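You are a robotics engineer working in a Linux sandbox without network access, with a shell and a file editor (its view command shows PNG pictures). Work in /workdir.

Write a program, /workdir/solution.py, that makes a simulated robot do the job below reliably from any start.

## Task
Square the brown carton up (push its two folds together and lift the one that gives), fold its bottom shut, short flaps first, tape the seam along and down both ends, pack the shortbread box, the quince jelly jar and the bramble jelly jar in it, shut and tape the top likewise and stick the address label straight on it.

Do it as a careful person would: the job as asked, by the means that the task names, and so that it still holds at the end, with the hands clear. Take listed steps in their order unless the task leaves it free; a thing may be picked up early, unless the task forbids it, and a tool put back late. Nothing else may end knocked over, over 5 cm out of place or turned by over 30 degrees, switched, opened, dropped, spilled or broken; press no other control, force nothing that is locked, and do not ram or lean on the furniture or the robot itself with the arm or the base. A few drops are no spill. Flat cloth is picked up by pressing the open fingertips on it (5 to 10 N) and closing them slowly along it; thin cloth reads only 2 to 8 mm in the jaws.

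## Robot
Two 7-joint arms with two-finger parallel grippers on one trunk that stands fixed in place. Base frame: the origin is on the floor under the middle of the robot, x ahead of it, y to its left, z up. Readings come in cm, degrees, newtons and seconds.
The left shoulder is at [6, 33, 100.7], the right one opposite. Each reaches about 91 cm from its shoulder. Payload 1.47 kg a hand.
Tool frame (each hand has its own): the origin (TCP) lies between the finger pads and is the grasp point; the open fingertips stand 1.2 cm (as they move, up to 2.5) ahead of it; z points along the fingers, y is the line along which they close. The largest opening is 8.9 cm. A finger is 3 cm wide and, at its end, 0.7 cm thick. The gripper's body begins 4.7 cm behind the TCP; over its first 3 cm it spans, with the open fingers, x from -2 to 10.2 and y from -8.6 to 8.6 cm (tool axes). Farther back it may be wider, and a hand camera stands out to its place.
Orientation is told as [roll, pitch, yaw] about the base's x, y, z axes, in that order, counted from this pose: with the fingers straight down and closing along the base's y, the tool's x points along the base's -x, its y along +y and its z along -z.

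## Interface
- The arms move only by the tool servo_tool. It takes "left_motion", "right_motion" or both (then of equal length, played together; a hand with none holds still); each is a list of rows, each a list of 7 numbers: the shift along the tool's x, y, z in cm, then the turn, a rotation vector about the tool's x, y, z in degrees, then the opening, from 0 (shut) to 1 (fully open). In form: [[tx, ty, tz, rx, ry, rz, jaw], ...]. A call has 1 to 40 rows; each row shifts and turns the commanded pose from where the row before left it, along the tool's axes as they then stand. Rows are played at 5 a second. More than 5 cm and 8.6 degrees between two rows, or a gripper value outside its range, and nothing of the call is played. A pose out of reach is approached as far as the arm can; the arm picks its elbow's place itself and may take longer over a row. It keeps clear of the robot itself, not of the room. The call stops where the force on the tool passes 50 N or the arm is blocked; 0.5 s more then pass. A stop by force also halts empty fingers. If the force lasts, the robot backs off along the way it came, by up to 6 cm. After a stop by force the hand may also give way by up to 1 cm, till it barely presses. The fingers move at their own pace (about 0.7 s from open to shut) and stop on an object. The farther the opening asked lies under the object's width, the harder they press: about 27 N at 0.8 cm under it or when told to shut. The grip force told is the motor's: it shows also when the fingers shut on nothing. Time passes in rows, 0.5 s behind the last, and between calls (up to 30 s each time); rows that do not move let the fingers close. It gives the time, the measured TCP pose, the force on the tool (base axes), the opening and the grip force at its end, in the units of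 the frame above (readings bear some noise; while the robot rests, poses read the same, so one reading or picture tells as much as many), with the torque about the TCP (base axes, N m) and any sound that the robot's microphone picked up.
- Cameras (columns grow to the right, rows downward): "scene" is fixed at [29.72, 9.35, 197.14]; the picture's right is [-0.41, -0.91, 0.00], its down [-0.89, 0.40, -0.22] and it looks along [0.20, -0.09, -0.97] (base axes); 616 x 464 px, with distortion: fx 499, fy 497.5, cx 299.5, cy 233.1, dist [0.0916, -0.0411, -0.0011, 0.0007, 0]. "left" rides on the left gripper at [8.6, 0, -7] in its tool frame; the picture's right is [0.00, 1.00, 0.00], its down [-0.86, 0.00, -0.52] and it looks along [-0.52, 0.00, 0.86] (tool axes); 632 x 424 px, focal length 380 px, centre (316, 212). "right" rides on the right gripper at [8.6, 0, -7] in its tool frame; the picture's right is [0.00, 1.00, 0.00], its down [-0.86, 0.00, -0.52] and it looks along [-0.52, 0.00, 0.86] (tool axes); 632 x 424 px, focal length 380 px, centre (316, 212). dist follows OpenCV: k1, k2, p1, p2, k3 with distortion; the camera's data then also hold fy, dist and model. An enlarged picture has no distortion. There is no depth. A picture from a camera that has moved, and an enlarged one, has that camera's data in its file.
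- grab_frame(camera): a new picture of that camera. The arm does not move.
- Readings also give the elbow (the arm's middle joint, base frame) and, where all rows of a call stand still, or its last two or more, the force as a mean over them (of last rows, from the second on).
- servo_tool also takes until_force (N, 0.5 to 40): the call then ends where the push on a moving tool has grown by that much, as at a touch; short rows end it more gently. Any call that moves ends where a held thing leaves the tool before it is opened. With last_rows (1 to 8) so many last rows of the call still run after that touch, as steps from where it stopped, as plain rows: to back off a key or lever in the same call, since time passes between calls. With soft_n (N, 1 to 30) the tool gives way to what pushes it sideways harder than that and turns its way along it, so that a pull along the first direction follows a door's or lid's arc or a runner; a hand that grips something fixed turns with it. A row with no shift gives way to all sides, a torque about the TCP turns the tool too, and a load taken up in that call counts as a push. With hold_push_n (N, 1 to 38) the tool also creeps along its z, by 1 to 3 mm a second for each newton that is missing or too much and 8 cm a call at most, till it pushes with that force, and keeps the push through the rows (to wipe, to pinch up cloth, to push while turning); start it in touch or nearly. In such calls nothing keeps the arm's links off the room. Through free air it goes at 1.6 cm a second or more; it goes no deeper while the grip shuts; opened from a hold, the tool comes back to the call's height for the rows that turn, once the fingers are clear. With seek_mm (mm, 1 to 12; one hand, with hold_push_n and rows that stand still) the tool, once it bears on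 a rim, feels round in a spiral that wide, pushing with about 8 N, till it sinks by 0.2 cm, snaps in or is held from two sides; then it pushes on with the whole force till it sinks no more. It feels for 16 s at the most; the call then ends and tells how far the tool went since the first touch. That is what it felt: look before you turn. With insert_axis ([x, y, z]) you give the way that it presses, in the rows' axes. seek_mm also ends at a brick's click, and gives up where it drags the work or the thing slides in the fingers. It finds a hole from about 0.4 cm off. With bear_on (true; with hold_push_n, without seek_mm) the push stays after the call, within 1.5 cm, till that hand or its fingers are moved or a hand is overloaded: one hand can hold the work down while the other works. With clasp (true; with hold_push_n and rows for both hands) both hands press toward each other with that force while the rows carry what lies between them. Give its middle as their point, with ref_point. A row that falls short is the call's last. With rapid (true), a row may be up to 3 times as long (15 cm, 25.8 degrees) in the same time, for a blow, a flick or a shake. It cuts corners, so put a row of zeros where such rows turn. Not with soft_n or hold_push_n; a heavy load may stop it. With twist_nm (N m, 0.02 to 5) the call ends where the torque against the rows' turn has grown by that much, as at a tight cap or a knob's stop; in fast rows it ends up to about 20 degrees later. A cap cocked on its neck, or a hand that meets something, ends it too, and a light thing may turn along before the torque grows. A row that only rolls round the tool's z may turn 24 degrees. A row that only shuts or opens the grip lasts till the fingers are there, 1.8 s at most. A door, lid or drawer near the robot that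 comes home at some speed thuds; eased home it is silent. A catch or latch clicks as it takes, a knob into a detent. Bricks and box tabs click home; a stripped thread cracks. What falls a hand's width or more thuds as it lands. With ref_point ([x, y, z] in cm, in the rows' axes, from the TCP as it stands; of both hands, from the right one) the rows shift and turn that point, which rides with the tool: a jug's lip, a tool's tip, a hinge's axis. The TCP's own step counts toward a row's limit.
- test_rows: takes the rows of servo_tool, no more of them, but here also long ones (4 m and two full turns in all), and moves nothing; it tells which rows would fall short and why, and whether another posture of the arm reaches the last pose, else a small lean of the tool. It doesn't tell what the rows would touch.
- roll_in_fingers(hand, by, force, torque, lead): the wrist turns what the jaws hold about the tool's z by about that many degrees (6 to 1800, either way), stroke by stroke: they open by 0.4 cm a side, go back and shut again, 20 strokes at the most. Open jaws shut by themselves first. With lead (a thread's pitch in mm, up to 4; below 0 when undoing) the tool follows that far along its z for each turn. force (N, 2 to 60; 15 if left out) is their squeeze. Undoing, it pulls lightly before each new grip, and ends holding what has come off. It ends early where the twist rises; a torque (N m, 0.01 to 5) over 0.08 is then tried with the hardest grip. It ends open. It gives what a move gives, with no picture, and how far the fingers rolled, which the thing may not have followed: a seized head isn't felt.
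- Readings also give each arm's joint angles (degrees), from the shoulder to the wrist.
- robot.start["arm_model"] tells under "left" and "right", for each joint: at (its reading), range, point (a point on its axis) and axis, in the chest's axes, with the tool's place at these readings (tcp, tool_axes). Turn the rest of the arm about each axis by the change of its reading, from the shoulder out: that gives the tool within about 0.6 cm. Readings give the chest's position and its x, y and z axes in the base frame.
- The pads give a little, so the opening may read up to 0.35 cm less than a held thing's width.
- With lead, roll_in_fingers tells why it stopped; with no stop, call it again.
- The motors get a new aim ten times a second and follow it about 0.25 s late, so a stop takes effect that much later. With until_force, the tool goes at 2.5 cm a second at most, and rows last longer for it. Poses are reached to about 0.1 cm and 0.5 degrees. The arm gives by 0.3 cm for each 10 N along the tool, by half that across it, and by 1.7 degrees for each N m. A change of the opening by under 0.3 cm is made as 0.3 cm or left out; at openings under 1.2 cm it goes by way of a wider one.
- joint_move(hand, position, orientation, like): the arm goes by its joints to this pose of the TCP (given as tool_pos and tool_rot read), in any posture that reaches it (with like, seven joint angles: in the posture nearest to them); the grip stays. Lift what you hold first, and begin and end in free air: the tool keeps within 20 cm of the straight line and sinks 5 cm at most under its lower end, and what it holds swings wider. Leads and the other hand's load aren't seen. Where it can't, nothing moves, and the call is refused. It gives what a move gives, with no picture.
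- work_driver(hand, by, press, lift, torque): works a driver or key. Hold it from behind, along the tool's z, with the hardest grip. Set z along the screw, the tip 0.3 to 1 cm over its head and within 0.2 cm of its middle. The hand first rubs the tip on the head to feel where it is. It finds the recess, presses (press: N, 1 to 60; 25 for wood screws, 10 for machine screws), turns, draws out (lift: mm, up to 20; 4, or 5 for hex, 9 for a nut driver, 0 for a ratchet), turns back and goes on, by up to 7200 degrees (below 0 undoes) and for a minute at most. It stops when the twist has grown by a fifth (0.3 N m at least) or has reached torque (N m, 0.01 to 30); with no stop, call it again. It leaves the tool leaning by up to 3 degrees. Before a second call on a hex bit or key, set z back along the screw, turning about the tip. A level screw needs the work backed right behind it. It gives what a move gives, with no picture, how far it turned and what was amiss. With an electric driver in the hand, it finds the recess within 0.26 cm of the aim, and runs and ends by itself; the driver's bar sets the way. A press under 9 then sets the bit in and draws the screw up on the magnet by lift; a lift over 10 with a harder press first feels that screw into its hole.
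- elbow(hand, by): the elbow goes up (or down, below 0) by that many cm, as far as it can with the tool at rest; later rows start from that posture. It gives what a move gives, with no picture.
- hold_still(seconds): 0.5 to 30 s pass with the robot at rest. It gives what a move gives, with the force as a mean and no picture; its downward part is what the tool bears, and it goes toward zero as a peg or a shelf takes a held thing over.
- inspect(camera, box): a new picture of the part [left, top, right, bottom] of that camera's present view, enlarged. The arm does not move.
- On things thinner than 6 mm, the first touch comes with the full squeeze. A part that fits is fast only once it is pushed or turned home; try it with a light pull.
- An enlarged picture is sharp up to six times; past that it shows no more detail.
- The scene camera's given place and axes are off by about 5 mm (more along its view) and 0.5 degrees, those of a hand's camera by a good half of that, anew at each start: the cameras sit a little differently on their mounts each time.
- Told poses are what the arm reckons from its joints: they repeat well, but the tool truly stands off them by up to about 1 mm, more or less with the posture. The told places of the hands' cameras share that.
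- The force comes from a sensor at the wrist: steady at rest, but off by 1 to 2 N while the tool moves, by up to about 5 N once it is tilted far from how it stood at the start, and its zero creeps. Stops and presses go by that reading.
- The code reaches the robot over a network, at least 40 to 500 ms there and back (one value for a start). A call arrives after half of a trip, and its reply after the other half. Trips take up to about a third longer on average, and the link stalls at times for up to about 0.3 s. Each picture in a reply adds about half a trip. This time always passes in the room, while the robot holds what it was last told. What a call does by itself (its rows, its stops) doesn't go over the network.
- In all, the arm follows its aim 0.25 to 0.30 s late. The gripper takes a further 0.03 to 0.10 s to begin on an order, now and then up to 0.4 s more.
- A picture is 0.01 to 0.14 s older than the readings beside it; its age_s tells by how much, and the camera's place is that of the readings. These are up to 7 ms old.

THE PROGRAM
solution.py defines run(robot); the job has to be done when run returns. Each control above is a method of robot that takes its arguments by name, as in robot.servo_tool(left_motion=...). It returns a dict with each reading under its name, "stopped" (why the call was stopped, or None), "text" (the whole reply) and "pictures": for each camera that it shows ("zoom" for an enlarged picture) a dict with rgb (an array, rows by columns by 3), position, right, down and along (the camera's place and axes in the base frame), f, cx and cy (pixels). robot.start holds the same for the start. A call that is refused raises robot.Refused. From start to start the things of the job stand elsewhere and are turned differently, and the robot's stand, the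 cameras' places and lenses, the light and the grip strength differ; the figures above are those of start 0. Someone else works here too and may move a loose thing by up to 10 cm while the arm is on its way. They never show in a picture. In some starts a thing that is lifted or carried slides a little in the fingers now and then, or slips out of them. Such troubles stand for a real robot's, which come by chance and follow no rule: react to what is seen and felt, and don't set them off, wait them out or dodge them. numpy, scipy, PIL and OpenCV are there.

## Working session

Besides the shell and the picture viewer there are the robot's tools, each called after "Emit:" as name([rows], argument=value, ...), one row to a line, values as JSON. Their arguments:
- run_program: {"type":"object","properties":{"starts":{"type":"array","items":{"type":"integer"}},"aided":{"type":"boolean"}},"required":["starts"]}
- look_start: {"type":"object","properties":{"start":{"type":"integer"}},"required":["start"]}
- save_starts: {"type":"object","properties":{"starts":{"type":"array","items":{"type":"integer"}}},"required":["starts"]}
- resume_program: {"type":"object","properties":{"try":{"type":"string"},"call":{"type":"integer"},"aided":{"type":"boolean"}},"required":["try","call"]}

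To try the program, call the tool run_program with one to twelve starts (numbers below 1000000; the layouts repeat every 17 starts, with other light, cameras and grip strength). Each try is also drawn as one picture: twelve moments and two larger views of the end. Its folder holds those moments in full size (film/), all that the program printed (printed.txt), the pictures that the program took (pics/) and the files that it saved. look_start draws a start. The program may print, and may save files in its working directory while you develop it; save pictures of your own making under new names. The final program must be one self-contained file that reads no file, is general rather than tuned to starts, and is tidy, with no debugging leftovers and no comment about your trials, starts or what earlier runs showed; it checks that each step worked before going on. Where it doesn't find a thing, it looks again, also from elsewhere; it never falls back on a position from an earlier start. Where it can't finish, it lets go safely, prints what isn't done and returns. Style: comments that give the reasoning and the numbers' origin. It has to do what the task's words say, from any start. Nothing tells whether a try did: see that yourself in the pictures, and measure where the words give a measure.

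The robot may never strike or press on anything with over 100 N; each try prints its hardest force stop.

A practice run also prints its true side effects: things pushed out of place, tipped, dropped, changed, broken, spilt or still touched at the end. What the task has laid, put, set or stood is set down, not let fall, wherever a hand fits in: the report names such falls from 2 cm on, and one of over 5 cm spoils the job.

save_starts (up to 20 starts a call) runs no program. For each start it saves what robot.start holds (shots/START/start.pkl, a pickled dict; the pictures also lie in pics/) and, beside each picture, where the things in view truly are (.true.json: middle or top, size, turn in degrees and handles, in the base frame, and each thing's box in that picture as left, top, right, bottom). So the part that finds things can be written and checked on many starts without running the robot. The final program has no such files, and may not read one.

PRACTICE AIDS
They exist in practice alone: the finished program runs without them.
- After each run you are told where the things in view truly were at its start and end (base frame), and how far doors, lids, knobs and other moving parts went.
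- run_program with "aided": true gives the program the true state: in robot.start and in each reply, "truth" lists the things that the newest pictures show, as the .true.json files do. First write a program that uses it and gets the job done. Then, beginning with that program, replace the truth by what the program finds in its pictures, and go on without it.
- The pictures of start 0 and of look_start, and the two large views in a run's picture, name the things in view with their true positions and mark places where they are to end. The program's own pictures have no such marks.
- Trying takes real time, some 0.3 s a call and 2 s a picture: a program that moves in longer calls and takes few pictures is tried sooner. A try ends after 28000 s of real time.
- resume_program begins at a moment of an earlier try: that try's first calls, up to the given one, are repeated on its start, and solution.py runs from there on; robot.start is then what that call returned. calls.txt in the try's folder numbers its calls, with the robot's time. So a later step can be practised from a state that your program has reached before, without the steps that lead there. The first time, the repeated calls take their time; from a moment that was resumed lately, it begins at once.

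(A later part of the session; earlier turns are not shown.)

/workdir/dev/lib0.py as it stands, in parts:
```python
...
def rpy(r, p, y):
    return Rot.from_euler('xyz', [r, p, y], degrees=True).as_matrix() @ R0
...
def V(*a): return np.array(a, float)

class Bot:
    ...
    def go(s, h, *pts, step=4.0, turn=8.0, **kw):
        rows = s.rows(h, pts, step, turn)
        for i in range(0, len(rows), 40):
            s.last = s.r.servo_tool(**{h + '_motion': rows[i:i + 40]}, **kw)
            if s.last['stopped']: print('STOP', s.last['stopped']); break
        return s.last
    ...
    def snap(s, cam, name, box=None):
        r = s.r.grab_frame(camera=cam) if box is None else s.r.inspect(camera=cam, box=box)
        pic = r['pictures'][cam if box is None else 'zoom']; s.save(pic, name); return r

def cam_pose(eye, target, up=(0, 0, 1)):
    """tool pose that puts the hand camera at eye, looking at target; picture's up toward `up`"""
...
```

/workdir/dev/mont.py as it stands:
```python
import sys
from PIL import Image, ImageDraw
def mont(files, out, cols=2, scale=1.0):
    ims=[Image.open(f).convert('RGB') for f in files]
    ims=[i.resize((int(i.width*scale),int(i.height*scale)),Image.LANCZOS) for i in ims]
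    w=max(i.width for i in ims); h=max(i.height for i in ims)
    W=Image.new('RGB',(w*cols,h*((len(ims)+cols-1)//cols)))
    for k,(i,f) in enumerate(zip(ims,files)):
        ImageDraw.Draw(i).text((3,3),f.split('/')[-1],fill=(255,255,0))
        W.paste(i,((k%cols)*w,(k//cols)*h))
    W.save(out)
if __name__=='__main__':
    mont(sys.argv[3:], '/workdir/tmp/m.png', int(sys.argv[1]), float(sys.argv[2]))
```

Emit:
run_program(starts=[0], aided=true)

```text
start 0: the program ran to its end; ended at 35 s after 22 calls; force stops 0; side effects: none; picture: runs/003_start0/film.png
truly, at the start (base frame, cm): brown carton middle [69.4, 10.8, 74.2], turned -93.0 degrees; shortbread box middle [64.6, 41.2, 76.2], turned -163.0 degrees; brown carton inside top [65.5, 11.0, 80.3], turned -93.0 degrees; quince jelly jar middle [55.6, 31.9, 77.0], turned -65.0 degrees; bramble jelly jar middle [71.6, 27.9, 77.0], turned -4.0 degrees; address label middle [62.9, -43.2, 81.5], turned -75.0 degrees; brown carton back bottom flap middle [61.3, -0.9, 75.0], turned to 0.0 degrees (shut 90.0, open 0.0); brown carton back wall middle [68.9, -1.2, 75.0], turned to 178.0 degrees (shut 90.0, open 0.0); brown carton front bottom flap middle [61.8, 11.1, 74.2], turned to 0.0 degrees (shut 90.0, open 0.0); brown carton left bottom flap middle [62.4, 15.6, 74.8], turned to 0.0 degrees (shut 90.0, open 0.0); red tape gun middle [71.9, -23.8, 76.9], turned 5.0 degrees; brown carton back top flap middle [76.5, -1.5, 75.0], turned to 0.0 degrees (shut 90.0, open 0.0)
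truly, at the end (base frame, cm): brown carton middle [69.4, 10.8, 74.2], turned -93.0 degrees; shortbread box middle [64.6, 41.2, 76.2], turned -163.0 degrees; quince jelly jar middle [55.6, 31.9, 77.0], turned -65.0 degrees; bramble jelly jar middle [71.6, 27.9, 77.0], turned -4.0 degrees; address label middle [62.9, -43.2, 81.5], turned -75.0 degrees; leaflet middle [98.7, 16.6, 87.3], turned -87.0 degrees; brown carton left top flap middle [76.9, 15.0, 74.8], turned to 0.0 degrees (shut 90.0, open 0.0); brown carton left wall middle [69.6, 15.3, 74.8], turned to 2.0 degrees (shut 90.0, open 0.0); brown carton back top flap middle [76.5, -1.5, 75.0], turned to 0.0 degrees (shut 90.0, open 0.0); brown carton back wall middle [68.9, -1.2, 75.0], turned to 178.0 degrees (shut 90.0, open 0.0); brown carton left bottom flap middle [62.4, 15.6, 74.8], turned to 0.0 degrees (shut 90.0, open 0.0); brown carton front bottom flap middle [61.8, 11.1, 74.2], turned to 0.0 degrees (shut 90.0, open 0.0); brown carton back bottom flap middle [61.3, -0.9, 75.0], turned to 0.0 degrees (shut 90.0, open 0.0); red tape gun middle [71.9, -23.8, 76.9], turned 5.0 degrees
truly, parts that move: brown carton back bottom flap turns from 90 (shut) to 0 (open) degrees: 0 at the start, 0 to 0 on the way, 0 at the end; brown carton back wall turns from 90 (shut) to 0 (open) degrees: 178 at the start, 178 to 178 on the way, 178 at the end; brown carton front bottom flap turns from 90 (shut) to 0 (open) degrees: 0 at the start, 0 to 0 on the way, 0 at the end; brown carton left bottom flap turns from 90 (shut) to 0 (open) degrees: 0 at the start, 0 to 0 on the way, 0 at the end; brown carton back top flap turns from 90 (shut) to 0 (open) degrees: 0 at the start, 0 to 0 on the way, 0 at the end;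 brown carton front top flap turns from 90 (shut) to 0 (open) degrees: 0 at the start, 0 to 0 on the way, 0 at the end; brown carton right wall turns from 90 (shut) to 0 (open) degrees: 2 at the start, 2 to 2 on the way, 2 at the end; brown carton right top flap turns from 90 (shut) to 0 (open) degrees: -0 at the start, -0 to -0 on the way, -0 at the end
5.5, -42.5, 77.7], 'size': [11.0, 10.0, 7.5], 'yaw': -75.0, 'tilt': 0, 'foot_top_z': [74.0, 81.5]}
{'name': 'brown carton right wall', 'centre': [68.7, -5.7, 74.4], 'moves': 'turns', 'axis': [-1.0, 0.04, 0.0], 'pivot': [69.0, 0.3, 74.3], 'now': 2.0, 'shut_open': [90.0, 0.0]}
{'name': 'brown carton right top flap', 'centre': [75.9, -6.0, 74.4], 'handles': [[78.1, -6.1, 74.4]], 'moves': 'turns', 'axis': [-0.04, -1.0, 0.03], 'pivot': [72.9, -5.9, 74.4], 'now': -0.0, 'shut_open': [90.0, 0.0]}
{'name': 'brown carton back wall', 'centre': [68.9, -1.2, 75.0], 'moves': 'turns', 'axis': [-1.0, 0.04, 0.0], 'pivot': [68.4, -11.7, 74.8], 'now': 178.0, 'shut_open': [90.0, 0.0]}
{'name': 'brown carton back top flap', 'centre': [76.5, -1.5, 75.0], 'handles': [[78.7, -1.6, 75.0]], 'moves': 'turns', 'axis': [0.04, 1.0, 0.0], 'pivot': [73.4, -1.4, 75.0], 'now': 0.0, 'shut_open': [90.0, 0.0]}
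{'name': 'brown carton back bottom flap', 'centre': [61.3, -0.9, 75.0], 'handles': [[58.9, -4.2, 75.0]], 'moves': 'turns', 'axis': [-0.04, -1.0, 0.0], 'pivot': [64.3, -1.0, 75.0], 'now': 0.0, 'shut_open': [90.0, 0.0]}
{'name': 'brown carton front top flap', 'centre': [77.0, 10.4, 74.2], 'handles': [[79.3, 10.3, 74.2]], 'moves': 'turns', 'axis': [-0.04, -1.0, 0.0], 'pivot': [74.0, 10.6, 74.2], 'now': 0.0, 'shut_open': [90.0, 0.0]}
{'name': 'brown carton front bottom flap', 'centre': [61.8, 11.1, 74.2], 'handles': [[59.7, 14.6, 74.2]], 'moves': 'turns', 'axis': [0.04, 1.0, 0.0], 'pivot': [64.9, 11.0, 74.2], 'now': 0.0, 'shut_open': [90.0, 0.0]}
{'name': 'brown carton left top flap', 'centre': [76.9, 15.0, 74.8], 'handles': [[79.1, 14.9, 74.8]], 'moves': 'turns', 'axis': [0.04, 1.0, -0.03], 'pivot': [73.8, 15.1, 74.8], 'now': 0.0, 'shut_open': [90.0, 0.0]}
{'name': 'brown carton left wall', 'centre': [69.6, 15.3, 74.8], 'moves': 'turns', 'axis': [-1.0, 0.04, 0.0], 'pivot': [69.3, 9.3, 74.8], 'now': 2.0, 'shut_open': [90.0, 0.0]}
{'name': 'brown carton right bottom flap', 'centre': [61.4, -5.4, 74.4], 'handles': [[59.3, -3.4, 74.3]], 'moves': 'turns', 'axis': [0.04, 1.0, -0.03], 'pivot': [64.5, -5.5, 74.4], 'now': -0.0, 'shut_open': [90.0, 0.0]}
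{'name': 'brown carton left bottom flap', 'centre': [62.4, 15.6, 74.8], 'handles': [[60.1, 13.8, 74.8]], 'moves': 'turns', 'axis': [-0.04, -1.0, 0.03], 'pivot': [65.4, 15.5, 74.8], 'now': 0.0, 'shut_open': [90.0, 0.0]}
{'name': 'leaflet', 'centre': [98.7, 16.6, 87.3], 'size': [42.0, 19.3, 26.5], 'yaw': -87.0, 'tilt': 0, 'foot_top_z': [74.0, 100.5]}
```

```bash
cd /workdir/runs/003_start0; grep -v "^{" printed.txt; python3 ../../dev/mont.py 3 1 g0.png g1.png g2.png g3.png l0.png l1.png g1z.png g3z.png card.png
```

```text
g0 [ 70.3 -24.   97.6] [  0.  31. 180.] [70.28, -23.92, 97.55] [0.2, 31.1, -179.4] [18.9, 16.0, -11.0, 108.1, -3.7, 25.4, 11.5] []
g1 [ 78.3 -24.   85.6] [  0.  31. 180.] [78.29, -24.06, 85.48] [0.0, 31.2, -180.0] [14.0, 40.4, -7.7, 91.5, 0.3, 17.4, 9.2] []
g2 [ 62.3 -24.   85.6] [  0.  31. 180.] [62.25, -23.95, 85.57] [0.0, 31.3, -179.9] [29.4, 16.4, -20.4, 131.9, -7.1, 1.9, 18.3] []
l0 [ 59.3 -43.   89.6] [  0.  31. 180.] [59.18, -42.9, 89.52] [0.0, 31.4, 179.8] [-17.7, 5.7, 8.9, 135.9, 27.2, 8.3, -34.8] []
l1 [ 53.8 -44.8  82.6] [   0.   83. -169.] [53.91, -44.96, 82.76] [-0.3, 82.9, -169.3] [-40.1, 22.5, 7.3, 148.1, 134.3, 74.3, -175.1] []
g3 [ 79.6 -36.7  82.4] [  -0.   81. -106.] [79.06, -36.7, 82.73] [-7.6, 79.0, -115.0] [-33.1, 92.3, 54.1, 28.3, 23.6, 79.0, -105.3] ['right hand out of reach, approached as far as the arm can: row 16 (row 16: the arm is stretched; short by 0.5 cm and 2.0 degrees)']
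c0 [65.3  5.  97.6] [  0.  31. 180.] [65.13, 5.03, 97.55] [0.0, 31.0, -179.8] [30.8, 29.4, 7.8, 85.5, -32.1, 44.0, 55.8] []
card [81.5 13.  96.4] [   0.   81. -170.] [81.57, 12.86, 96.45] [0.0, 81.0, -169.9] [45.0, 69.7, -34.7, 42.3, -83.9, 12.8, 119.9] []
```

View /workdir/tmp/m.png

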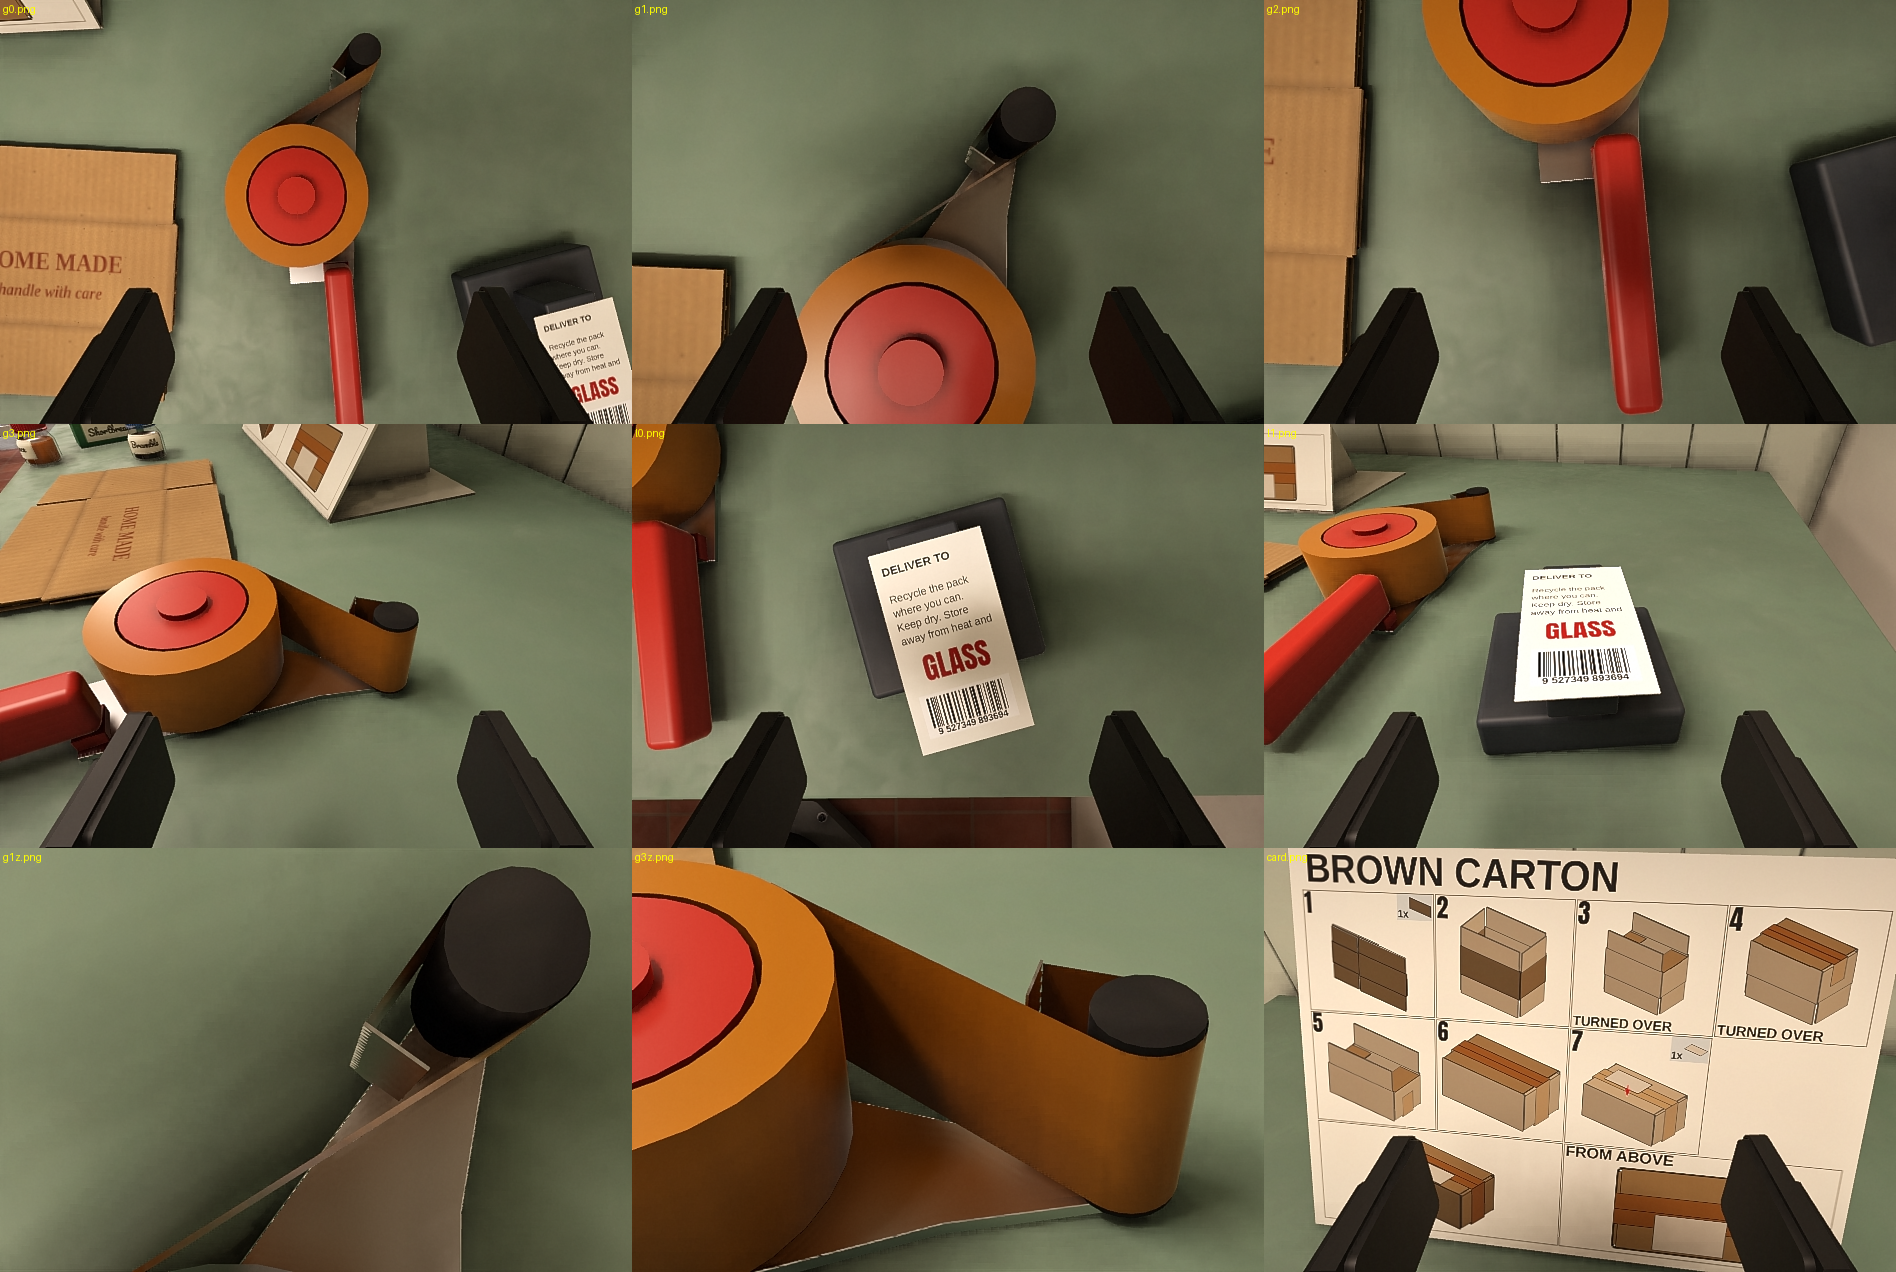

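```bash
cd /workdir/dev && cat > e3.py <<'EOF'
def run(robot):
    b = Bot(robot)
    def show(r, h='right'):
        print(r['t'], r[h+'_tool_pos'], r[h+'_tool_rot'], r[h+'_ft_force'], r[h+'_torque'], r[h+'_grip_width'], r['stopped'], [l for l in r['text'].split('\n') if ':' not in l or 'reach' in l])
    b.go('left', (V(45, 45, 103), rpy(0, 0, 90)))
    p, R = cam_pose((50, 35, 112), (50, -10, 112), (0, 0, 1))
    show(b.go('left', (p, R)), 'left')
    show(b.go('right', (V(50, -10, 100), rpy(0, 0, 0))))
    b.snap('left', 'a0')
    show(b.go('right', (V(50, -10, 100), rpy(0, 0, -90))))
    b.snap('left', 'a1')
    show(b.go('right', (V(50, -10, 100), rpy(0, 0, -90), 0)))
    b.snap('left', 'a2')
    b.snap('right', 'a3')
    show(b.go('right', (V(55, -17, 90), rpy(0, 0, -90), 0), (V(55, -17, 79), rpy(0, 0, -90), 0)))
    show(b.go('right', (V(55, -17, 74), rpy(0, 0, -90), 0), until_force=3, step=0.2))
    r = robot.servo_tool(right_motion=[[0,0,0,0,0,0,0]]*3); show(r)
    for i in range(5):
        r = robot.servo_tool(right_motion=[[0,0,0.15,0,0,0,0]]+[[0,0,0,0,0,0,0]]*2); show(r)
    r = robot.servo_tool(right_motion=[[0,0,0,0,0,0,0]]*3); show(r)
    r = robot.servo_tool(right_motion=[[0,0,0,0,0,0,0]]*3); show(r)
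    r = robot.servo_tool(right_motion=[[0,0,-3,0,0,0,0]]+[[0,0,0,0,0,0,0]]*2); show(r)
    b.last = r
    for j in (0.5, 1):
        show(b.go('right', (V(55, -17, 79), rpy(0, 0, -90), j), (V(55, -17, 79), rpy(0, 0, -90), j)))
        show(b.go('right', (V(55, -17, 74), rpy(0, 0, -90), j), until_force=3, step=0.2))
        print(b.last['text'])
    show(b.go('right', (V(55, -17, 90), rpy(0, 0, -90), 0)))
    r = robot.test_rows(right_motion=[[50,0,0,0,0,0,0]]); print(r)
EOF
cat lib0.py e3.py > ../solution.py
```

```text
(no output)
```

Emit:
run_program(starts=[0])

```text
start 0: the program ran to its end; ended at 42 s after 26 calls; force stops 0; side effects: none; picture: runs/004_start0/film.png
truly, at the start (base frame, cm): brown carton middle [69.4, 10.8, 74.2], turned -93.0 degrees; shortbread box middle [64.6, 41.2, 76.2], turned -163.0 degrees; brown carton inside top [65.5, 11.0, 80.3], turned -93.0 degrees; quince jelly jar middle [55.6, 31.9, 77.0], turned -65.0 degrees; bramble jelly jar middle [71.6, 27.9, 77.0], turned -4.0 degrees; address label middle [62.9, -43.2, 81.5], turned -75.0 degrees; brown carton back bottom flap middle [61.3, -0.9, 75.0], turned to 0.0 degrees (shut 90.0, open 0.0); brown carton back wall middle [68.9, -1.2, 75.0], turned to 178.0 degrees (shut 90.0, open 0.0); brown carton front bottom flap middle [61.8, 11.1, 74.2], turned to 0.0 degrees (shut 90.0, open 0.0); brown carton left bottom flap middle [62.4, 15.6, 74.8], turned to 0.0 degrees (shut 90.0, open 0.0); red tape gun middle [71.9, -23.8, 76.9], turned 5.0 degrees; brown carton back top flap middle [76.5, -1.5, 75.0], turned to 0.0 degrees (shut 90.0, open 0.0)
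truly, at the end (base frame, cm): shortbread box middle [64.6, 41.2, 76.2], turned -163.0 degrees; brown carton inside top [65.5, 11.0, 80.3], turned -93.0 degrees; quince jelly jar middle [55.6, 31.9, 77.0], turned -65.0 degrees; bramble jelly jar middle [71.6, 27.9, 77.0], turned -4.0 degrees; address label middle [62.9, -43.2, 81.5], turned -75.0 degrees; brown carton back bottom flap middle [61.3, -0.9, 75.0], turned to 0.0 degrees (shut 90.0, open 0.0); red tape gun middle [71.9, -23.8, 76.9], turned 5.0 degrees; brown carton back wall middle [68.9, -1.2, 75.0], turned to 178.0 degrees (shut 90.0, open 0.0); brown carton back top flap middle [76.5, -1.5, 75.0], turned to 0.0 degrees (shut 90.0, open 0.0); label stand middle [65.5, -42.5, 77.7], turned -75.0 degrees; brown carton front bottom flap middle [61.8, 11.1, 74.2], turned to 0.0 degrees (shut 90.0, open 0.0); brown carton left bottom flap middle [62.4, 15.6, 74.8], turned to 0.0 degrees (shut 90.0, open 0.0); brown carton left wall middle [69.6, 15.3, 74.8], turned to 2.0 degrees (shut 90.0, open 0.0); brown carton front top flap middle [77.0, 10.4, 74.2], turned to 0.0 degrees (shut 90.0, open 0.0); brown carton left top flap middle [76.9, 15.0, 74.8], turned to 0.0 degrees (shut 90.0, open 0.0)
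truly, parts that move: brown carton back bottom flap turns from 90 (shut) to 0 (open) degrees: 0 at the start, 0 to 0 on the way, 0 at the end; brown carton back wall turns from 90 (shut) to 0 (open) degrees: 178 at the start, 178 to 178 on the way, 178 at the end; brown carton front bottom flap turns from 90 (shut) to 0 (open) degrees: 0 at the start, 0 to 0 on the way, 0 at the end; brown carton left bottom flap turns from 90 (shut) to 0 (open) degrees: 0 at the start, 0 to 0 on the way, 0 at the end; brown carton back top flap turns from 90 (shut) to 0 (open) degrees: 0 at the start, 0 to 0 on the way, 0 at the end; brown carton left wall turns from 90 (shut) to 0 (open) degrees: 2 at the start, 2 to 2 on the way, 2 at the end; brown carton front top flap turns from 90 (shut) to 0 (open) degrees: 0 at the start, 0 to 0 on the way, 0 at the end; brown carton left top flap turns from 90 (shut) to 0 (open) degrees: 0 at the start, 0 to 0 on the way, 0 at the end
left_elbow: [34.61, 25.7, 97.1]
right_tool_pos: [55.01, -16.95, 76.39]
right_tool_rot: [0.1, 0.0, -89.9]
right_ft_force: [0.4, 0.0, 0.8]
right_torque: [0.0, 0.01, 0.01]
right_grip_width: 4.4
right_grasp_force: 0.1
right_joint angles: [20.0, 26.6, -1.9, 118.1, 1.4, 35.2, -72.9]
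right_elbow: [22.8, -27.13, 124.5]
right joints allow a turn about the tool's z of: [290.0, -140.0]
chest position: [0.02, 0.01, 100.68]
chest axes: [[1.0, 0.0, 0.0], [0.0, 1.0, 0.0], [0.0, 0.0, 1.0]]
stopped in row 15 (right hand): the force on the tool changed by as much as was asked; the commanded pose now lies on the row's line, as far along as the tool got
35.1 [54.95, -17.04, 78.99] [0.1, 0.4, -89.9] [0.3, 0.2, 0.0] [-0.04, 0.03, -0.01] 8.88 None []
STOP stopped in row 21 (right hand): the force on the tool changed by as much as was asked; the commanded pose now lies on the row's line, as far along as the tool got
39.9 [54.98, -17.04, 75.28] [0.0, 0.0, -89.9] [0.3, 0.2, 0.2] [-0.01, 0.0, 0.0] 8.88 stopped in row 21 (right hand): the force on the tool changed by as much as was asked; the commanded pose now lies on the row's line, as far along as the tool got []
t: 39.9
left_tool_pos: [43.67, 46.46, 103.07]
left_tool_rot: [-0.3, 2.5, 81.7]
left_ft_force: [-0.1, 0.1, 0.0]
left_torque: [-0.01, -0.01, 0.0]
left_grip_width: 8.88
left_grasp_force: 0.0
left_joint angles: [-161.0, -105.9, 27.9, 111.1, 83.7, 155.5, 175.3]
left_elbow: [34.61, 25.7, 97.1]
right_tool_pos: [54.98, -17.04, 75.28]
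right_tool_rot: [0.0, 0.0, -89.9]
right_ft_force: [0.3, 0.2, 0.2]
right_torque: [-0.01, 0.0, 0.0]
right_grip_width: 8.88
right_grasp_force: 0.2
right_joint angles: [19.5, 28.1, -1.5, 118.1, 1.2, 33.8, -72.9]
right_elbow: [23.39, -27.0, 124.1]
right joints allow a turn about the tool's z of: [290.0, -140.0]
chest position: [0.02, 0.01, 100.68]
chest axes: [[1.0, 0.0, 0.0], [0.0, 1.0, 0.0], [0.0, 0.0, 1.0]]
stopped in row 21 (right hand): the force on the tool changed by as much as was asked; the commanded pose now lies on the row's line, as far along as the tool got
41.5 [54.97, -16.93, 90.0] [-0.1, -0.1, -90.0] [0.1, 0.2, -0.2] [-0.02, 0.02, 0.0] 0.0 None []
{'stopped': None, 'text': 'right hand would fall short: row 1 (row 1: the arm is stretched; short by 14.8 cm and 0.0 degrees; no clear posture reaches the last pose from here)', 'right hand would fall short': 'row 1 (row 1: the arm is stretched; short by 14.8 cm and 0.0 degrees; no clear posture reaches the last pose from here)', 'pictures': {}}
```

```bash
cd /workdir/runs/004_start0; grep -v "^left\|^right\|^chest" printed.txt | cut -c1-260; python3 ../../dev/mont.py 2 1 a0.png a1.png a2.png a3.png
```

```text
5.7 [43.71, 46.5, 103.07] [-0.3, 2.5, 81.6] [0.1, -0.3, 0.0] [0.04, 0.02, -0.01] 8.88 None ["left hand out of reach, approached as far as the arm can: row 1 (row 1: the arm would meet the robot's body; short by 1.0 cm and 5.0 degrees)"]
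6.7 [50.0, -9.95, 100.03] [0.0, 0.0, 0.0] [0.0, -0.1, 0.6] [0.02, 0.01, 0.01] 8.88 None []
10.1 [50.02, -9.98, 100.0] [0.0, -0.1, -90.2] [0.0, 0.3, 0.0] [-0.05, 0.0, 0.0] 8.88 None []
11.9 [49.98, -10.06, 99.97] [-0.1, -0.1, -90.0] [0.3, 0.2, 0.0] [-0.03, 0.04, 0.0] 0.0 None []
14.6 [55.07, -16.87, 78.99] [0.1, 0.0, -89.9] [0.2, 0.2, 0.2] [-0.02, 0.01, 0.0] 0.0 None []
STOP stopped in row 15 (right hand): the force on the tool changed by as much as was asked; the commanded pose now lies on the row's line, as far along as the tool got
18.2 [55.08, -16.95, 76.46] [0.1, 0.0, -89.9] [0.1, 0.1, 0.3] [-0.03, 0.0, 0.0] 0.0 stopped in row 15 (right hand): the force on the tool changed by as much as was asked; the commanded pose now lies on the row's line, as far along as the tool got []
19.4 [55.09, -16.95, 76.46] [0.1, 0.0, -89.9] [-0.2, 0.2, 0.0] [-0.02, -0.02, 0.01] 0.0 None []
20.7 [55.1, -16.95, 76.46] [0.1, 0.0, -89.9] [-0.1, 0.0, 2.6] [-0.03, 0.06, 0.01] 0.0 None []
21.9 [55.1, -16.95, 76.46] [0.1, 0.0, -89.9] [-2.6, -0.9, 6.6] [-0.02, 0.07, 0.01] 0.0 None []
23.2 [55.1, -16.95, 76.46] [0.1, 0.0, -89.9] [-3.7, -1.3, 8.7] [-0.04, 0.09, 0.01] 0.0 None []
24.4 [55.1, -16.95, 76.46] [0.1, 0.0, -89.9] [-5.7, -1.9, 12.9] [-0.05, 0.14, 0.02] 0.0 None []
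25.6 [55.1, -16.95, 76.45] [0.1, 0.0, -89.9] [-6.7, -2.6, 14.9] [-0.01, 0.17, 0.0] 0.0 None []
26.9 [55.1, -16.95, 76.45] [0.1, 0.0, -89.9] [-6.7, -2.5, 15.0] [-0.03, 0.16, 0.01] 0.0 None []
28.1 [55.1, -16.95, 76.45] [0.1, 0.0, -89.9] [-6.7, -2.3, 15.0] [-0.05, 0.16, 0.02] 0.0 None []
29.4 [55.11, -17.03, 78.73] [0.1, 0.0, -89.9] [0.2, 0.1, -0.2] [-0.02, 0.01, 0.0] 0.0 None []
30.5 [54.95, -16.96, 78.95] [0.1, 0.0, -89.9] [0.0, 0.2, 0.0] [-0.03, -0.01, 0.0] 4.4 None []
STOP stopped in row 15 (right hand): the force on the tool changed by as much as was asked; the commanded pose now lies on the row's line, as far along as the tool got
34.1 [55.01, -16.95, 76.39] [0.1, 0.0, -89.9] [0.4, 0.0, 0.8] [0.0, 0.01, 0.01] 4.4 stopped in row 15 (right hand): the force on the tool changed by as much as was asked; the commanded pose now lies on the row's line, as far along as the tool got []
t: 34.1
stopped in row 15 (right hand): the force on the tool changed by as much as was asked; the commanded pose now lies on the row's line, as far along as the tool got
35.1 [54.95, -17.04, 78.99] [0.1, 0.4, -89.9] [0.3, 0.2, 0.0] [-0.04, 0.03, -0.01] 8.88 None []
STOP stopped in row 21 (right hand): the force on the tool changed by as much as was asked; the commanded pose now lies on the row's line, as far along as the tool got
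39.9 [54.98, -17.04, 75.28] [0.0, 0.0, -89.9] [0.3, 0.2, 0.2] [-0.01, 0.0, 0.0] 8.88 stopped in row 21 (right hand): the force on the tool changed by as much as was asked; the commanded pose now lies on the row's line, as far along as the tool got []
t: 39.9
stopped in row 21 (right hand): the force on the tool changed by as much as was asked; the commanded pose now lies on the row's line, as far along as the tool got
41.5 [54.97, -16.93, 90.0] [-0.1, -0.1, -90.0] [0.1, 0.2, -0.2] [-0.02, 0.02, 0.0] 0.0 None []
{'stopped': None, 'text': 'right hand would fall short: row 1 (row 1: the arm is stretched; short by 14.8 cm and 0.0 degrees; no clear posture reaches the last pose from here)', 'right hand would fall short': 'row 1 (row 1: the arm is stretched; short by 14.8 
```

View /workdir/tmp/m.png

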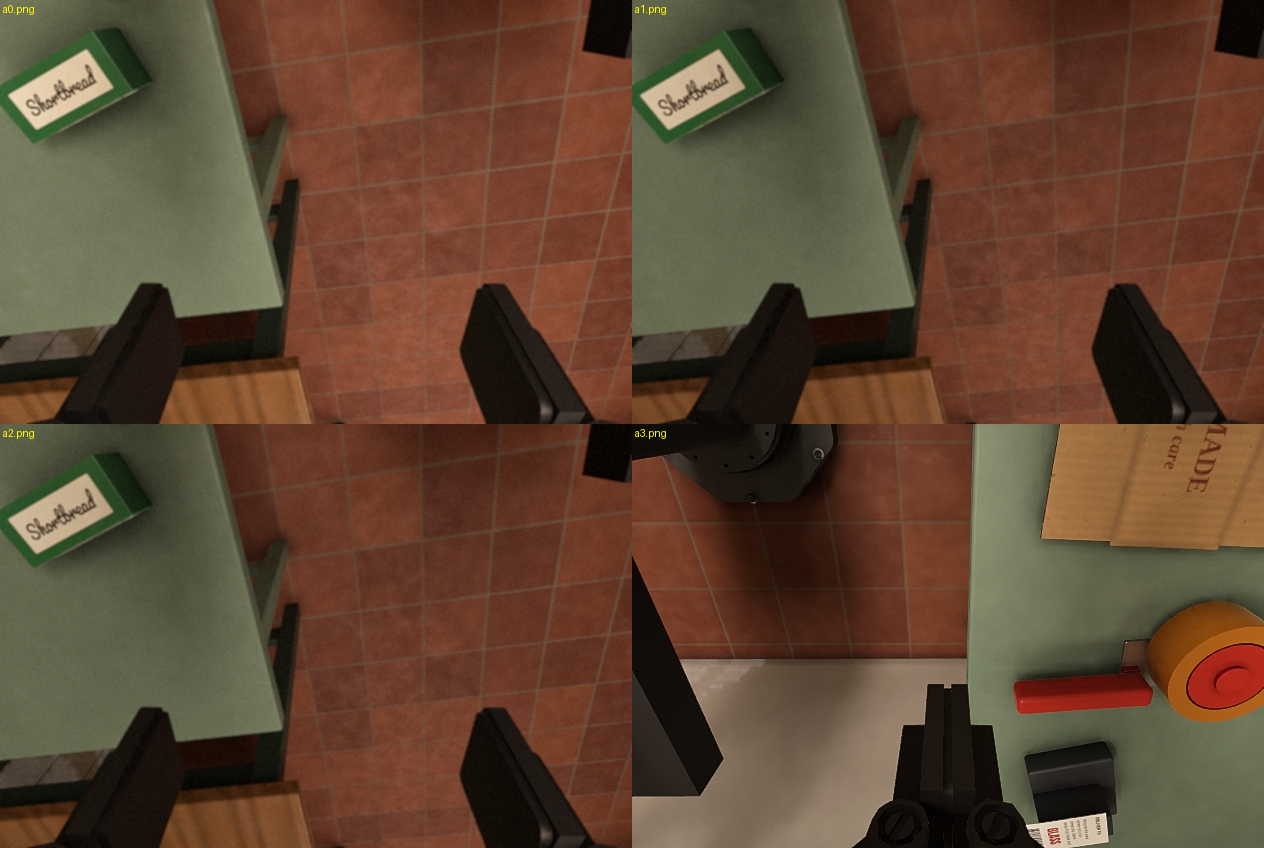

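```bash
cd /workdir/dev
cat > lib.py <<'EOF'
import math, time, json
import numpy as np
import cv2
from scipy.spatial.transform import Rotation as Rot
from PIL import Image

R0 = np.diag([-1.0, 1.0, -1.0])
UP = np.array([0., 0., 1.])
def rpy(r, p, y):
    return Rot.from_euler('xyz', [r, p, y], degrees=True).as_matrix() @ R0
def to_rpy(R):
    return Rot.from_matrix(R @ R0).as_euler('xyz', degrees=True)
def unit(a):
    a = np.array(a, float); return a / np.linalg.norm(a)
def rot(axis, deg):
    return cv2.Rodrigues(unit(axis) * math.radians(deg))[0]
def V(*a): return np.array(a, float)
def sind(a): return math.sin(math.radians(a))
def cosd(a): return math.cos(math.radians(a))
def frame(z, x):
    z = unit(z); x = unit(np.array(x, float) - z * np.dot(x, z))
    return np.column_stack([x, np.cross(z, x), z])
def tip_len(jaw):
    half = jaw * 4.44
    return -3.04 + math.sqrt(5.5 ** 2 - (half - 0.9) ** 2) + (0.07 if jaw < .2 else 0.05)
def tcp(tip, R, jaw):
    return np.array(tip, float) - R[:, 2] * tip_len(jaw)

class Bot:
    def __init__(s, robot):
        s.r = robot; s.last = robot.start; s.cmd = {}; s.verbose = True; s.T = {}
        s.jaw = {h: min(1, robot.start[h + '_grip_width'] / 8.88) for h in ('left', 'right')}
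        for h in s.jaw:
            s.cmd[h] = s.pose(h)
            if robot.start[h + '_grasp_force'] > 5: s.jaw[h] = 0
    def pose(s, h):
        return np.array(s.last[h + '_tool_pos'], float), rpy(*s.last[h + '_tool_rot'])
    def force(s, h): return np.array(s.last[h + '_ft_force'])
    def show(s, tag='', hands=('left', 'right')):
        r = s.last
        print(f"[{r['t']}] {tag}", *[f"{h[0].upper()} {r[h+'_tool_pos']} {r[h+'_tool_rot']} F{r[h+'_ft_force']} T{r[h+'_torque']} w{r[h+'_grip_width']}" for h in hands],
              *[l[:150] for l in r['text'].split('\n') if not l.startswith(('left_', 'right_', 'chest', 't:', 'left joints', 'right joints'))])
    def move(s, left=None, right=None, step=4.0, turn=8.0, tag='', **kw):
        paths = {h: p for h, p in (('left', left), ('right', right)) if p is not None}
        rows = {h: [] for h in paths}; trail = {h: [] for h in paths}
        cur = {h: s.cmd[h] for h in paths}; jaw = dict(s.jaw)
        for k in range(max(len(p) for p in paths.values())):
            seg = {}; n = 1
            for h, path in paths.items():
                w = path[min(k, len(path) - 1)]; p, R = cur[h]
                rv = Rot.from_matrix(R.T @ w[1]).as_rotvec()
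                if len(w) > 2 and w[2] is not None: jaw[h] = w[2]
                seg[h] = (np.array(w[0], float) - p, rv)
                n = max(n, math.ceil(max(np.linalg.norm(seg[h][0]) / step, math.degrees(np.linalg.norm(rv)) / turn) - 1e-6))
            for h, (d, rv) in seg.items():
                p, R = cur[h]; dR = cv2.Rodrigues(rv / n)[0]
                for i in range(n):
                    rows[h].append([float(x) for x in (*(R.T @ d / n), *np.degrees(rv / n), jaw[h])])
                    p, R = p + d / n, R @ dR; trail[h].append((p, R, jaw[h]))
                cur[h] = (p, R)
        N = len(next(iter(rows.values())))
        for i in range(0, N, 40):
            s.last = s.r.servo_tool(**{h + '_motion': rows[h][i:i + 40] for h in rows}, **kw)
            bad = s.last['stopped'] or 'out of reach' in s.last['text'] or any(k in kw for k in ('hold_push_n', 'soft_n'))
            for h in rows:
                p, R, j = trail[h][min(N, i + 40) - 1]
                s.cmd[h] = s.pose(h) if bad else (p, R); s.jaw[h] = j
            if s.verbose or bad: s.show(tag, list(rows))
            if bad: return False
        return True
    def go(s, h, *pts, **kw): return s.move(**{h: list(pts)}, **kw)
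    def shift(s, h, d, jaw=None, **kw): return s.go(h, (s.cmd[h][0] + V(*d), s.cmd[h][1], jaw), **kw)
    def grip(s, h, jaw): return s.go(h, *[(*s.cmd[h], jaw)] * 2)
    def joint(s, h, p, R, like=None):
        kw = {} if like is None else {'like': [float(x) for x in like]}
        s.last = s.r.joint_move(hand=h, position=[float(x) for x in p], orientation=[float(x) for x in to_rpy(R)], **kw)
        s.cmd[h] = s.pose(h); s.show('joint ' + str(s.last[h + '_joint angles']), [h])
    def still(s, t=0.5):
        s.last = s.r.hold_still(seconds=t); s.show('still')
    def save(s, pic, name):
        Image.fromarray(pic['rgb']).save(name + '.png')
        json.dump({k: (v.tolist() if hasattr(v, 'tolist') else v) for k, v in pic.items() if k != 'rgb'}, open(name + '.json', 'w'))
    def snap(s, cam, name=None, box=None):
        r = s.r.grab_frame(camera=cam) if box is None else s.r.inspect(camera=cam, box=[int(x) for x in box])
        pic = r['pictures'][cam if box is None else 'zoom']
        if name: s.save(pic, name)
        s.truth(r, name); return pic
    def truth(s, r, tag=''):
        if not r.get('truth'): return
        new = {t['name'].replace('brown carton ', ''): t for t in r['truth']}; s.T.update(new)
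        c = new.get('brown carton')
        print('   TRUTH', tag, (c['centre'], c['yaw'], c['tilt'], c['size']) if c else None,
              {''.join(w[0] for w in k.split()): t['now'] for k, t in sorted(new.items()) if 'now' in t})

def cam_pose(eye, target, up=(0, 0, 1)):
    a = unit(V(*target) - V(*eye)); r = unit(np.cross(a, up)); d = np.cross(a, r)
    Ct = np.column_stack([[0, 1, 0], [-0.8555, 0, -0.5178], [-0.5178, 0, 0.8555]])
    R = Rot.from_matrix(np.column_stack([r, d, a]) @ Ct.T).as_matrix()
    return V(*eye) - R @ V(8.6, 0, -7), R
EOF
python3 - <<'EOF'
exec(open('/workdir/dev/lib.py').read())
print([round(tip_len(j),2) for j in (0,.25,.5,.75,1)])
import pickle
for s in range(17):
    st=pickle.load(open(f'/workdir/shots/{s}/start.pkl','rb'))
    print(st['left_joint angles'], st['right_joint angles'])
EOF
cat > e4.py <<'EOF'
def run(robot):
    b = Bot(robot)
    b.joint('right', V(45, -25, 100), rpy(0, 0, 180), [0, 0, 0, 105, 0, 75, 0])
    b.joint('left', V(45, 30, 100), rpy(0, 0, 180), [0, 0, 0, 105, 0, 75, 0])
    p, R = cam_pose((50, 22, 108), (50, -15, 108), (0, 0, 1))
    b.go('left', (p, R)); print(b.last['left_joint angles'])
    b.go('right', (V(50, -12, 100), rpy(0, 0, 180)))
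    b.snap('left', 'a0')
    b.go('right', (V(50, -12, 100), rpy(0, 0, 90)))
    b.snap('left', 'a1')
    b.grip('right', 0)
    b.snap('left', 'a2')
    b.go('right', (V(50, -12, 100), rpy(0, 0, 180)))
    b.snap('left', 'a3')
EOF
cat lib.py e4.py > ../solution.py
```

```text
[2.46, 2.51, 2.35, 1.94, 1.22]
[-34.3, -15.9, -17.4, 121.7, -4.8, 73.6, 130.4] [25.9, -3.6, 5.2, 107.4, 0.3, 76.2, -149.0]
[-28.4, -17.0, -26.0, 112.9, -7.4, 82.6, 127.6] [27.8, -1.0, 5.2, 107.1, 0.1, 73.9, -147.0]
[53.3, -39.8, -30.0, 126.1, -18.6, 89.7, -150.4] [48.7, -17.7, -11.3, 118.5, -3.5, 78.9, -141.3]
[-59.5, -15.2, 6.2, 113.0, 1.6, 82.0, 126.3] [86.5, -21.3, -51.8, 115.3, -17.0, 78.6, -139.8]
[84.6, -32.8, -61.5, 121.3, -29.3, 77.5, -145.4] [32.9, -6.0, -3.4, 115.2, -0.4, 70.7, -150.3]
[26.8, 1.3, 7.2, 111.2, -0.2, 67.6, -145.9] [59.1, -39.4, -39.3, 124.1, -23.7, 88.5, -152.5]
[-55.1, -15.5, 7.6, 118.1, 2.1, 77.2, 131.8] [50.1, -16.8, -12.0, 116.4, -3.5, 80.0, -140.8]
[61.2, -38.0, -43.5, 124.2, -25.1, 85.7, -153.6] [27.1, 10.1, 14.0, 100.6, -2.6, 69.6, -138.1]
[46.7, -37.1, -25.9, 126.1, -15.2, 88.1, -154.0] [28.8, -2.2, 2.2, 117.6, 0.1, 64.6, -148.9]
[51.4, -35.0, -28.3, 124.4, -15.8, 87.4, -151.6] [50.6, -9.1, -21.2, 115.6, -3.4, 72.9, -149.4]
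[-86.1, -12.5, 69.2, 106.6, 12.0, 78.1, 160.1] [26.2, -3.2, 5.2, 107.9, 0.2, 75.2, -148.7]
[89.6, -24.3, -72.1, 114.6, -24.0, 74.6, -154.2] [28.5, -0.8, 4.0, 113.8, 0.1, 67.0, -147.5]
[-20.5, -17.4, -27.0, 118.9, -8.0, 76.9, 135.4] [49.6, -17.0, -11.6, 117.8, -3.5, 78.8, -140.9]
[-63.1, -14.3, 44.6, 121.3, 10.7, 69.3, 156.9] [25.3, -3.4, 5.6, 114.3, 0.4, 69.0, -149.2]
[37.0, -23.8, -16.0, 124.7, -6.5, 78.3, -156.4] [85.4, -23.1, -50.6, 115.1, -17.9, 80.4, -139.6]
[-72.0, -21.7, 44.8, 124.6, 15.9, 71.8, 145.7] [8.4, 12.5, 28.5, 99.9, -6.3, 69.2, -141.4]
[19.8, 1.8, 9.3, 99.5, -0.3, 78.7, -150.8] [92.6, -45.5, -57.8, 121.9, -37.2, 87.2, -133.3]
```

Emit:
run_program(starts=[0], aided=true)

```text
start 0: the program ran to its end; ended at 22 s after 11 calls; force stops 0; side effects: none; picture: runs/005_start0/film.png
truly, at the start (base frame, cm): brown carton middle [69.4, 10.8, 74.2], turned -93.0 degrees; shortbread box middle [64.6, 41.2, 76.2], turned -163.0 degrees; brown carton inside top [65.5, 11.0, 80.3], turned -93.0 degrees; quince jelly jar middle [55.6, 31.9, 77.0], turned -65.0 degrees; bramble jelly jar middle [71.6, 27.9, 77.0], turned -4.0 degrees; address label middle [62.9, -43.2, 81.5], turned -75.0 degrees; brown carton back bottom flap middle [61.3, -0.9, 75.0], turned to 0.0 degrees (shut 90.0, open 0.0); brown carton back wall middle [68.9, -1.2, 75.0], turned to 178.0 degrees (shut 90.0, open 0.0); brown carton front bottom flap middle [61.8, 11.1, 74.2], turned to 0.0 degrees (shut 90.0, open 0.0); brown carton left bottom flap middle [62.4, 15.6, 74.8], turned to 0.0 degrees (shut 90.0, open 0.0); red tape gun middle [71.9, -23.8, 76.9], turned 5.0 degrees; brown carton back top flap middle [76.5, -1.5, 75.0], turned to 0.0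 degrees (shut 90.0, open 0.0)
truly, at the end (base frame, cm): shortbread box middle [64.6, 41.2, 76.2], turned -163.0 degrees; brown carton inside top [65.5, 11.0, 80.3], turned -93.0 degrees; quince jelly jar middle [55.6, 31.9, 77.0], turned -65.0 degrees; bramble jelly jar middle [71.6, 27.9, 77.0], turned -4.0 degrees; address label middle [62.9, -43.2, 81.5], turned -75.0 degrees; brown carton back bottom flap middle [61.3, -0.9, 75.0], turned to 0.0 degrees (shut 90.0, open 0.0); brown carton left bottom flap middle [62.4, 15.6, 74.8], turned to 0.0 degrees (shut 90.0, open 0.0); brown carton front bottom flap middle [61.8, 11.1, 74.2], turned to 0.0 degrees (shut 90.0, open 0.0); brown carton back wall middle [68.9, -1.2, 75.0], turned to 178.0 degrees (shut 90.0, open 0.0); red tape gun middle [71.9, -23.8, 76.9], turned 5.0 degrees; brown carton left wall middle [69.6, 15.3, 74.8], turned to 2.0 degrees (shut 90.0, open 0.0); brown carton back top flap middle [76.5, -1.5, 75.0], turned to 0.0 degrees (shut 90.0, open 0.0); brown carton left top flap middle [76.9, 15.0, 74.8], turned to 0.0 degrees (shut 90.0, open 0.0); brown carton front top flap middle [77.0, 10.4, 74.2], turned to 0.0 degrees (shut 90.0, open 0.0); label stand middle [65.5, -42.5, 77.7], turned -75.0 degrees
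truly, parts that move: brown carton back bottom flap turns from 90 (shut) to 0 (open) degrees: 0 at the start, 0 to 0 on the way, 0 at the end; brown carton back wall turns from 90 (shut) to 0 (open) degrees: 178 at the start, 178 to 178 on the way, 178 at the end; brown carton front bottom flap turns from 90 (shut) to 0 (open) degrees: 0 at the start, 0 to 0 on the way, 0 at the end; brown carton left bottom flap turns from 90 (shut) to 0 (open) degrees: 0 at the start, 0 to 0 on the way, 0 at the end; brown carton back top flap turns from 90 (shut) to 0 (open) degrees: 0 at the start, 0 to 0 on the way, 0 at the end; brown carton left wall turns from 90 (shut) to 0 (open) degrees: 2 at the start, 2 to 2 on the way, 2 at the end; brown carton left top flap turns from 90 (shut) to 0 (open) degrees: 0 at the start, 0 to 0 on the way, 0 at the end; brown carton front top flap turns from 90 (shut) to 0 (open) degrees: 0 at the start, 0 to 0 on the way, 0 at the end
[4.0] joint [5.3, -14.9, 5.6, 126.8, 1.7, 68.1, 9.9] R [44.97, -25.0, 100.04] [-0.1, -0.1, -179.8] F[0.1, 0.5, 0.1] T[-0.07, 0.01, 0.0] w8.88
[7.2] joint [7.3, -16.3, -2.6, 128.3, -0.8, 68.0, 4.8] L [44.96, 30.01, 99.99] [0.0, 0.0, 179.7] F[0.2, -0.1, 0.3] T[0.02, 0.03, 0.0] w8.88
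[11.5]  L [50.19, 11.57, 104.3] [179.8, 58.8, -89.9] F[0.2, -0.6, -1.2] T[-0.2, 0.0, -0.04] w8.88
[119.0, -52.1, -116.1, 126.3, 77.0, 81.0, -148.9]
[13.1]  R [50.09, -11.94, 99.98] [0.0, -0.2, 179.8] F[0.0, 0.3, -0.2] T[-0.05, -0.01, 0.0] w8.88
   TRUTH a0 None {'bbf': 0.0, 'btf': 0.0, 'bw': 178.0, 'fbf': 0.0, 'ftf': 0.0, 'lbf': 0.0, 'ltf': 0.0, 'lw': 2.0}
[16.5]  R [50.08, -11.97, 99.99] [0.0, 0.2, 89.6] F[0.1, 0.0, 0.0] T[0.0, 0.02, 0.0] w8.88
   TRUTH a1 None {'bbf': 0.0, 'btf': 0.0, 'bw': 178.0, 'fbf': 0.0, 'ftf': 0.0, 'lbf': 0.0, 'ltf': 0.0, 'lw': 2.0}
[18.5]  R [50.08, -11.97, 99.99] [0.0, 0.2, 89.7] F[0.1, 0.1, 0.1] T[-0.03, 0.01, 0.0] w0.0
   TRUTH a2 None {'bbf': 0.0, 'btf': 0.0, 'bw': 178.0, 'fbf': 0.0, 'ftf': 0.0, 'lbf': 0.0, 'ltf': 0.0, 'lw': 2.0}
[21.9]  R [50.08, -11.98, 99.97] [0.1, 0.2, 179.9] F[0.0, 0.0, 0.0] T[0.0, -0.01, 0.0] w0.0
   TRUTH a3 None {'bbf': 0.0, 'btf': 0.0, 'bw': 178.0, 'fbf': 0.0, 'ftf': 0.0, 'lbf': 0.0, 'ltf': 0.0, 'lw': 2.0}
```

```bash
cd /workdir/runs/005_start0; python3 ../../dev/mont.py 2 1.4 a0.png a1.png a2.png a3.png
```

```text
(no output)
```

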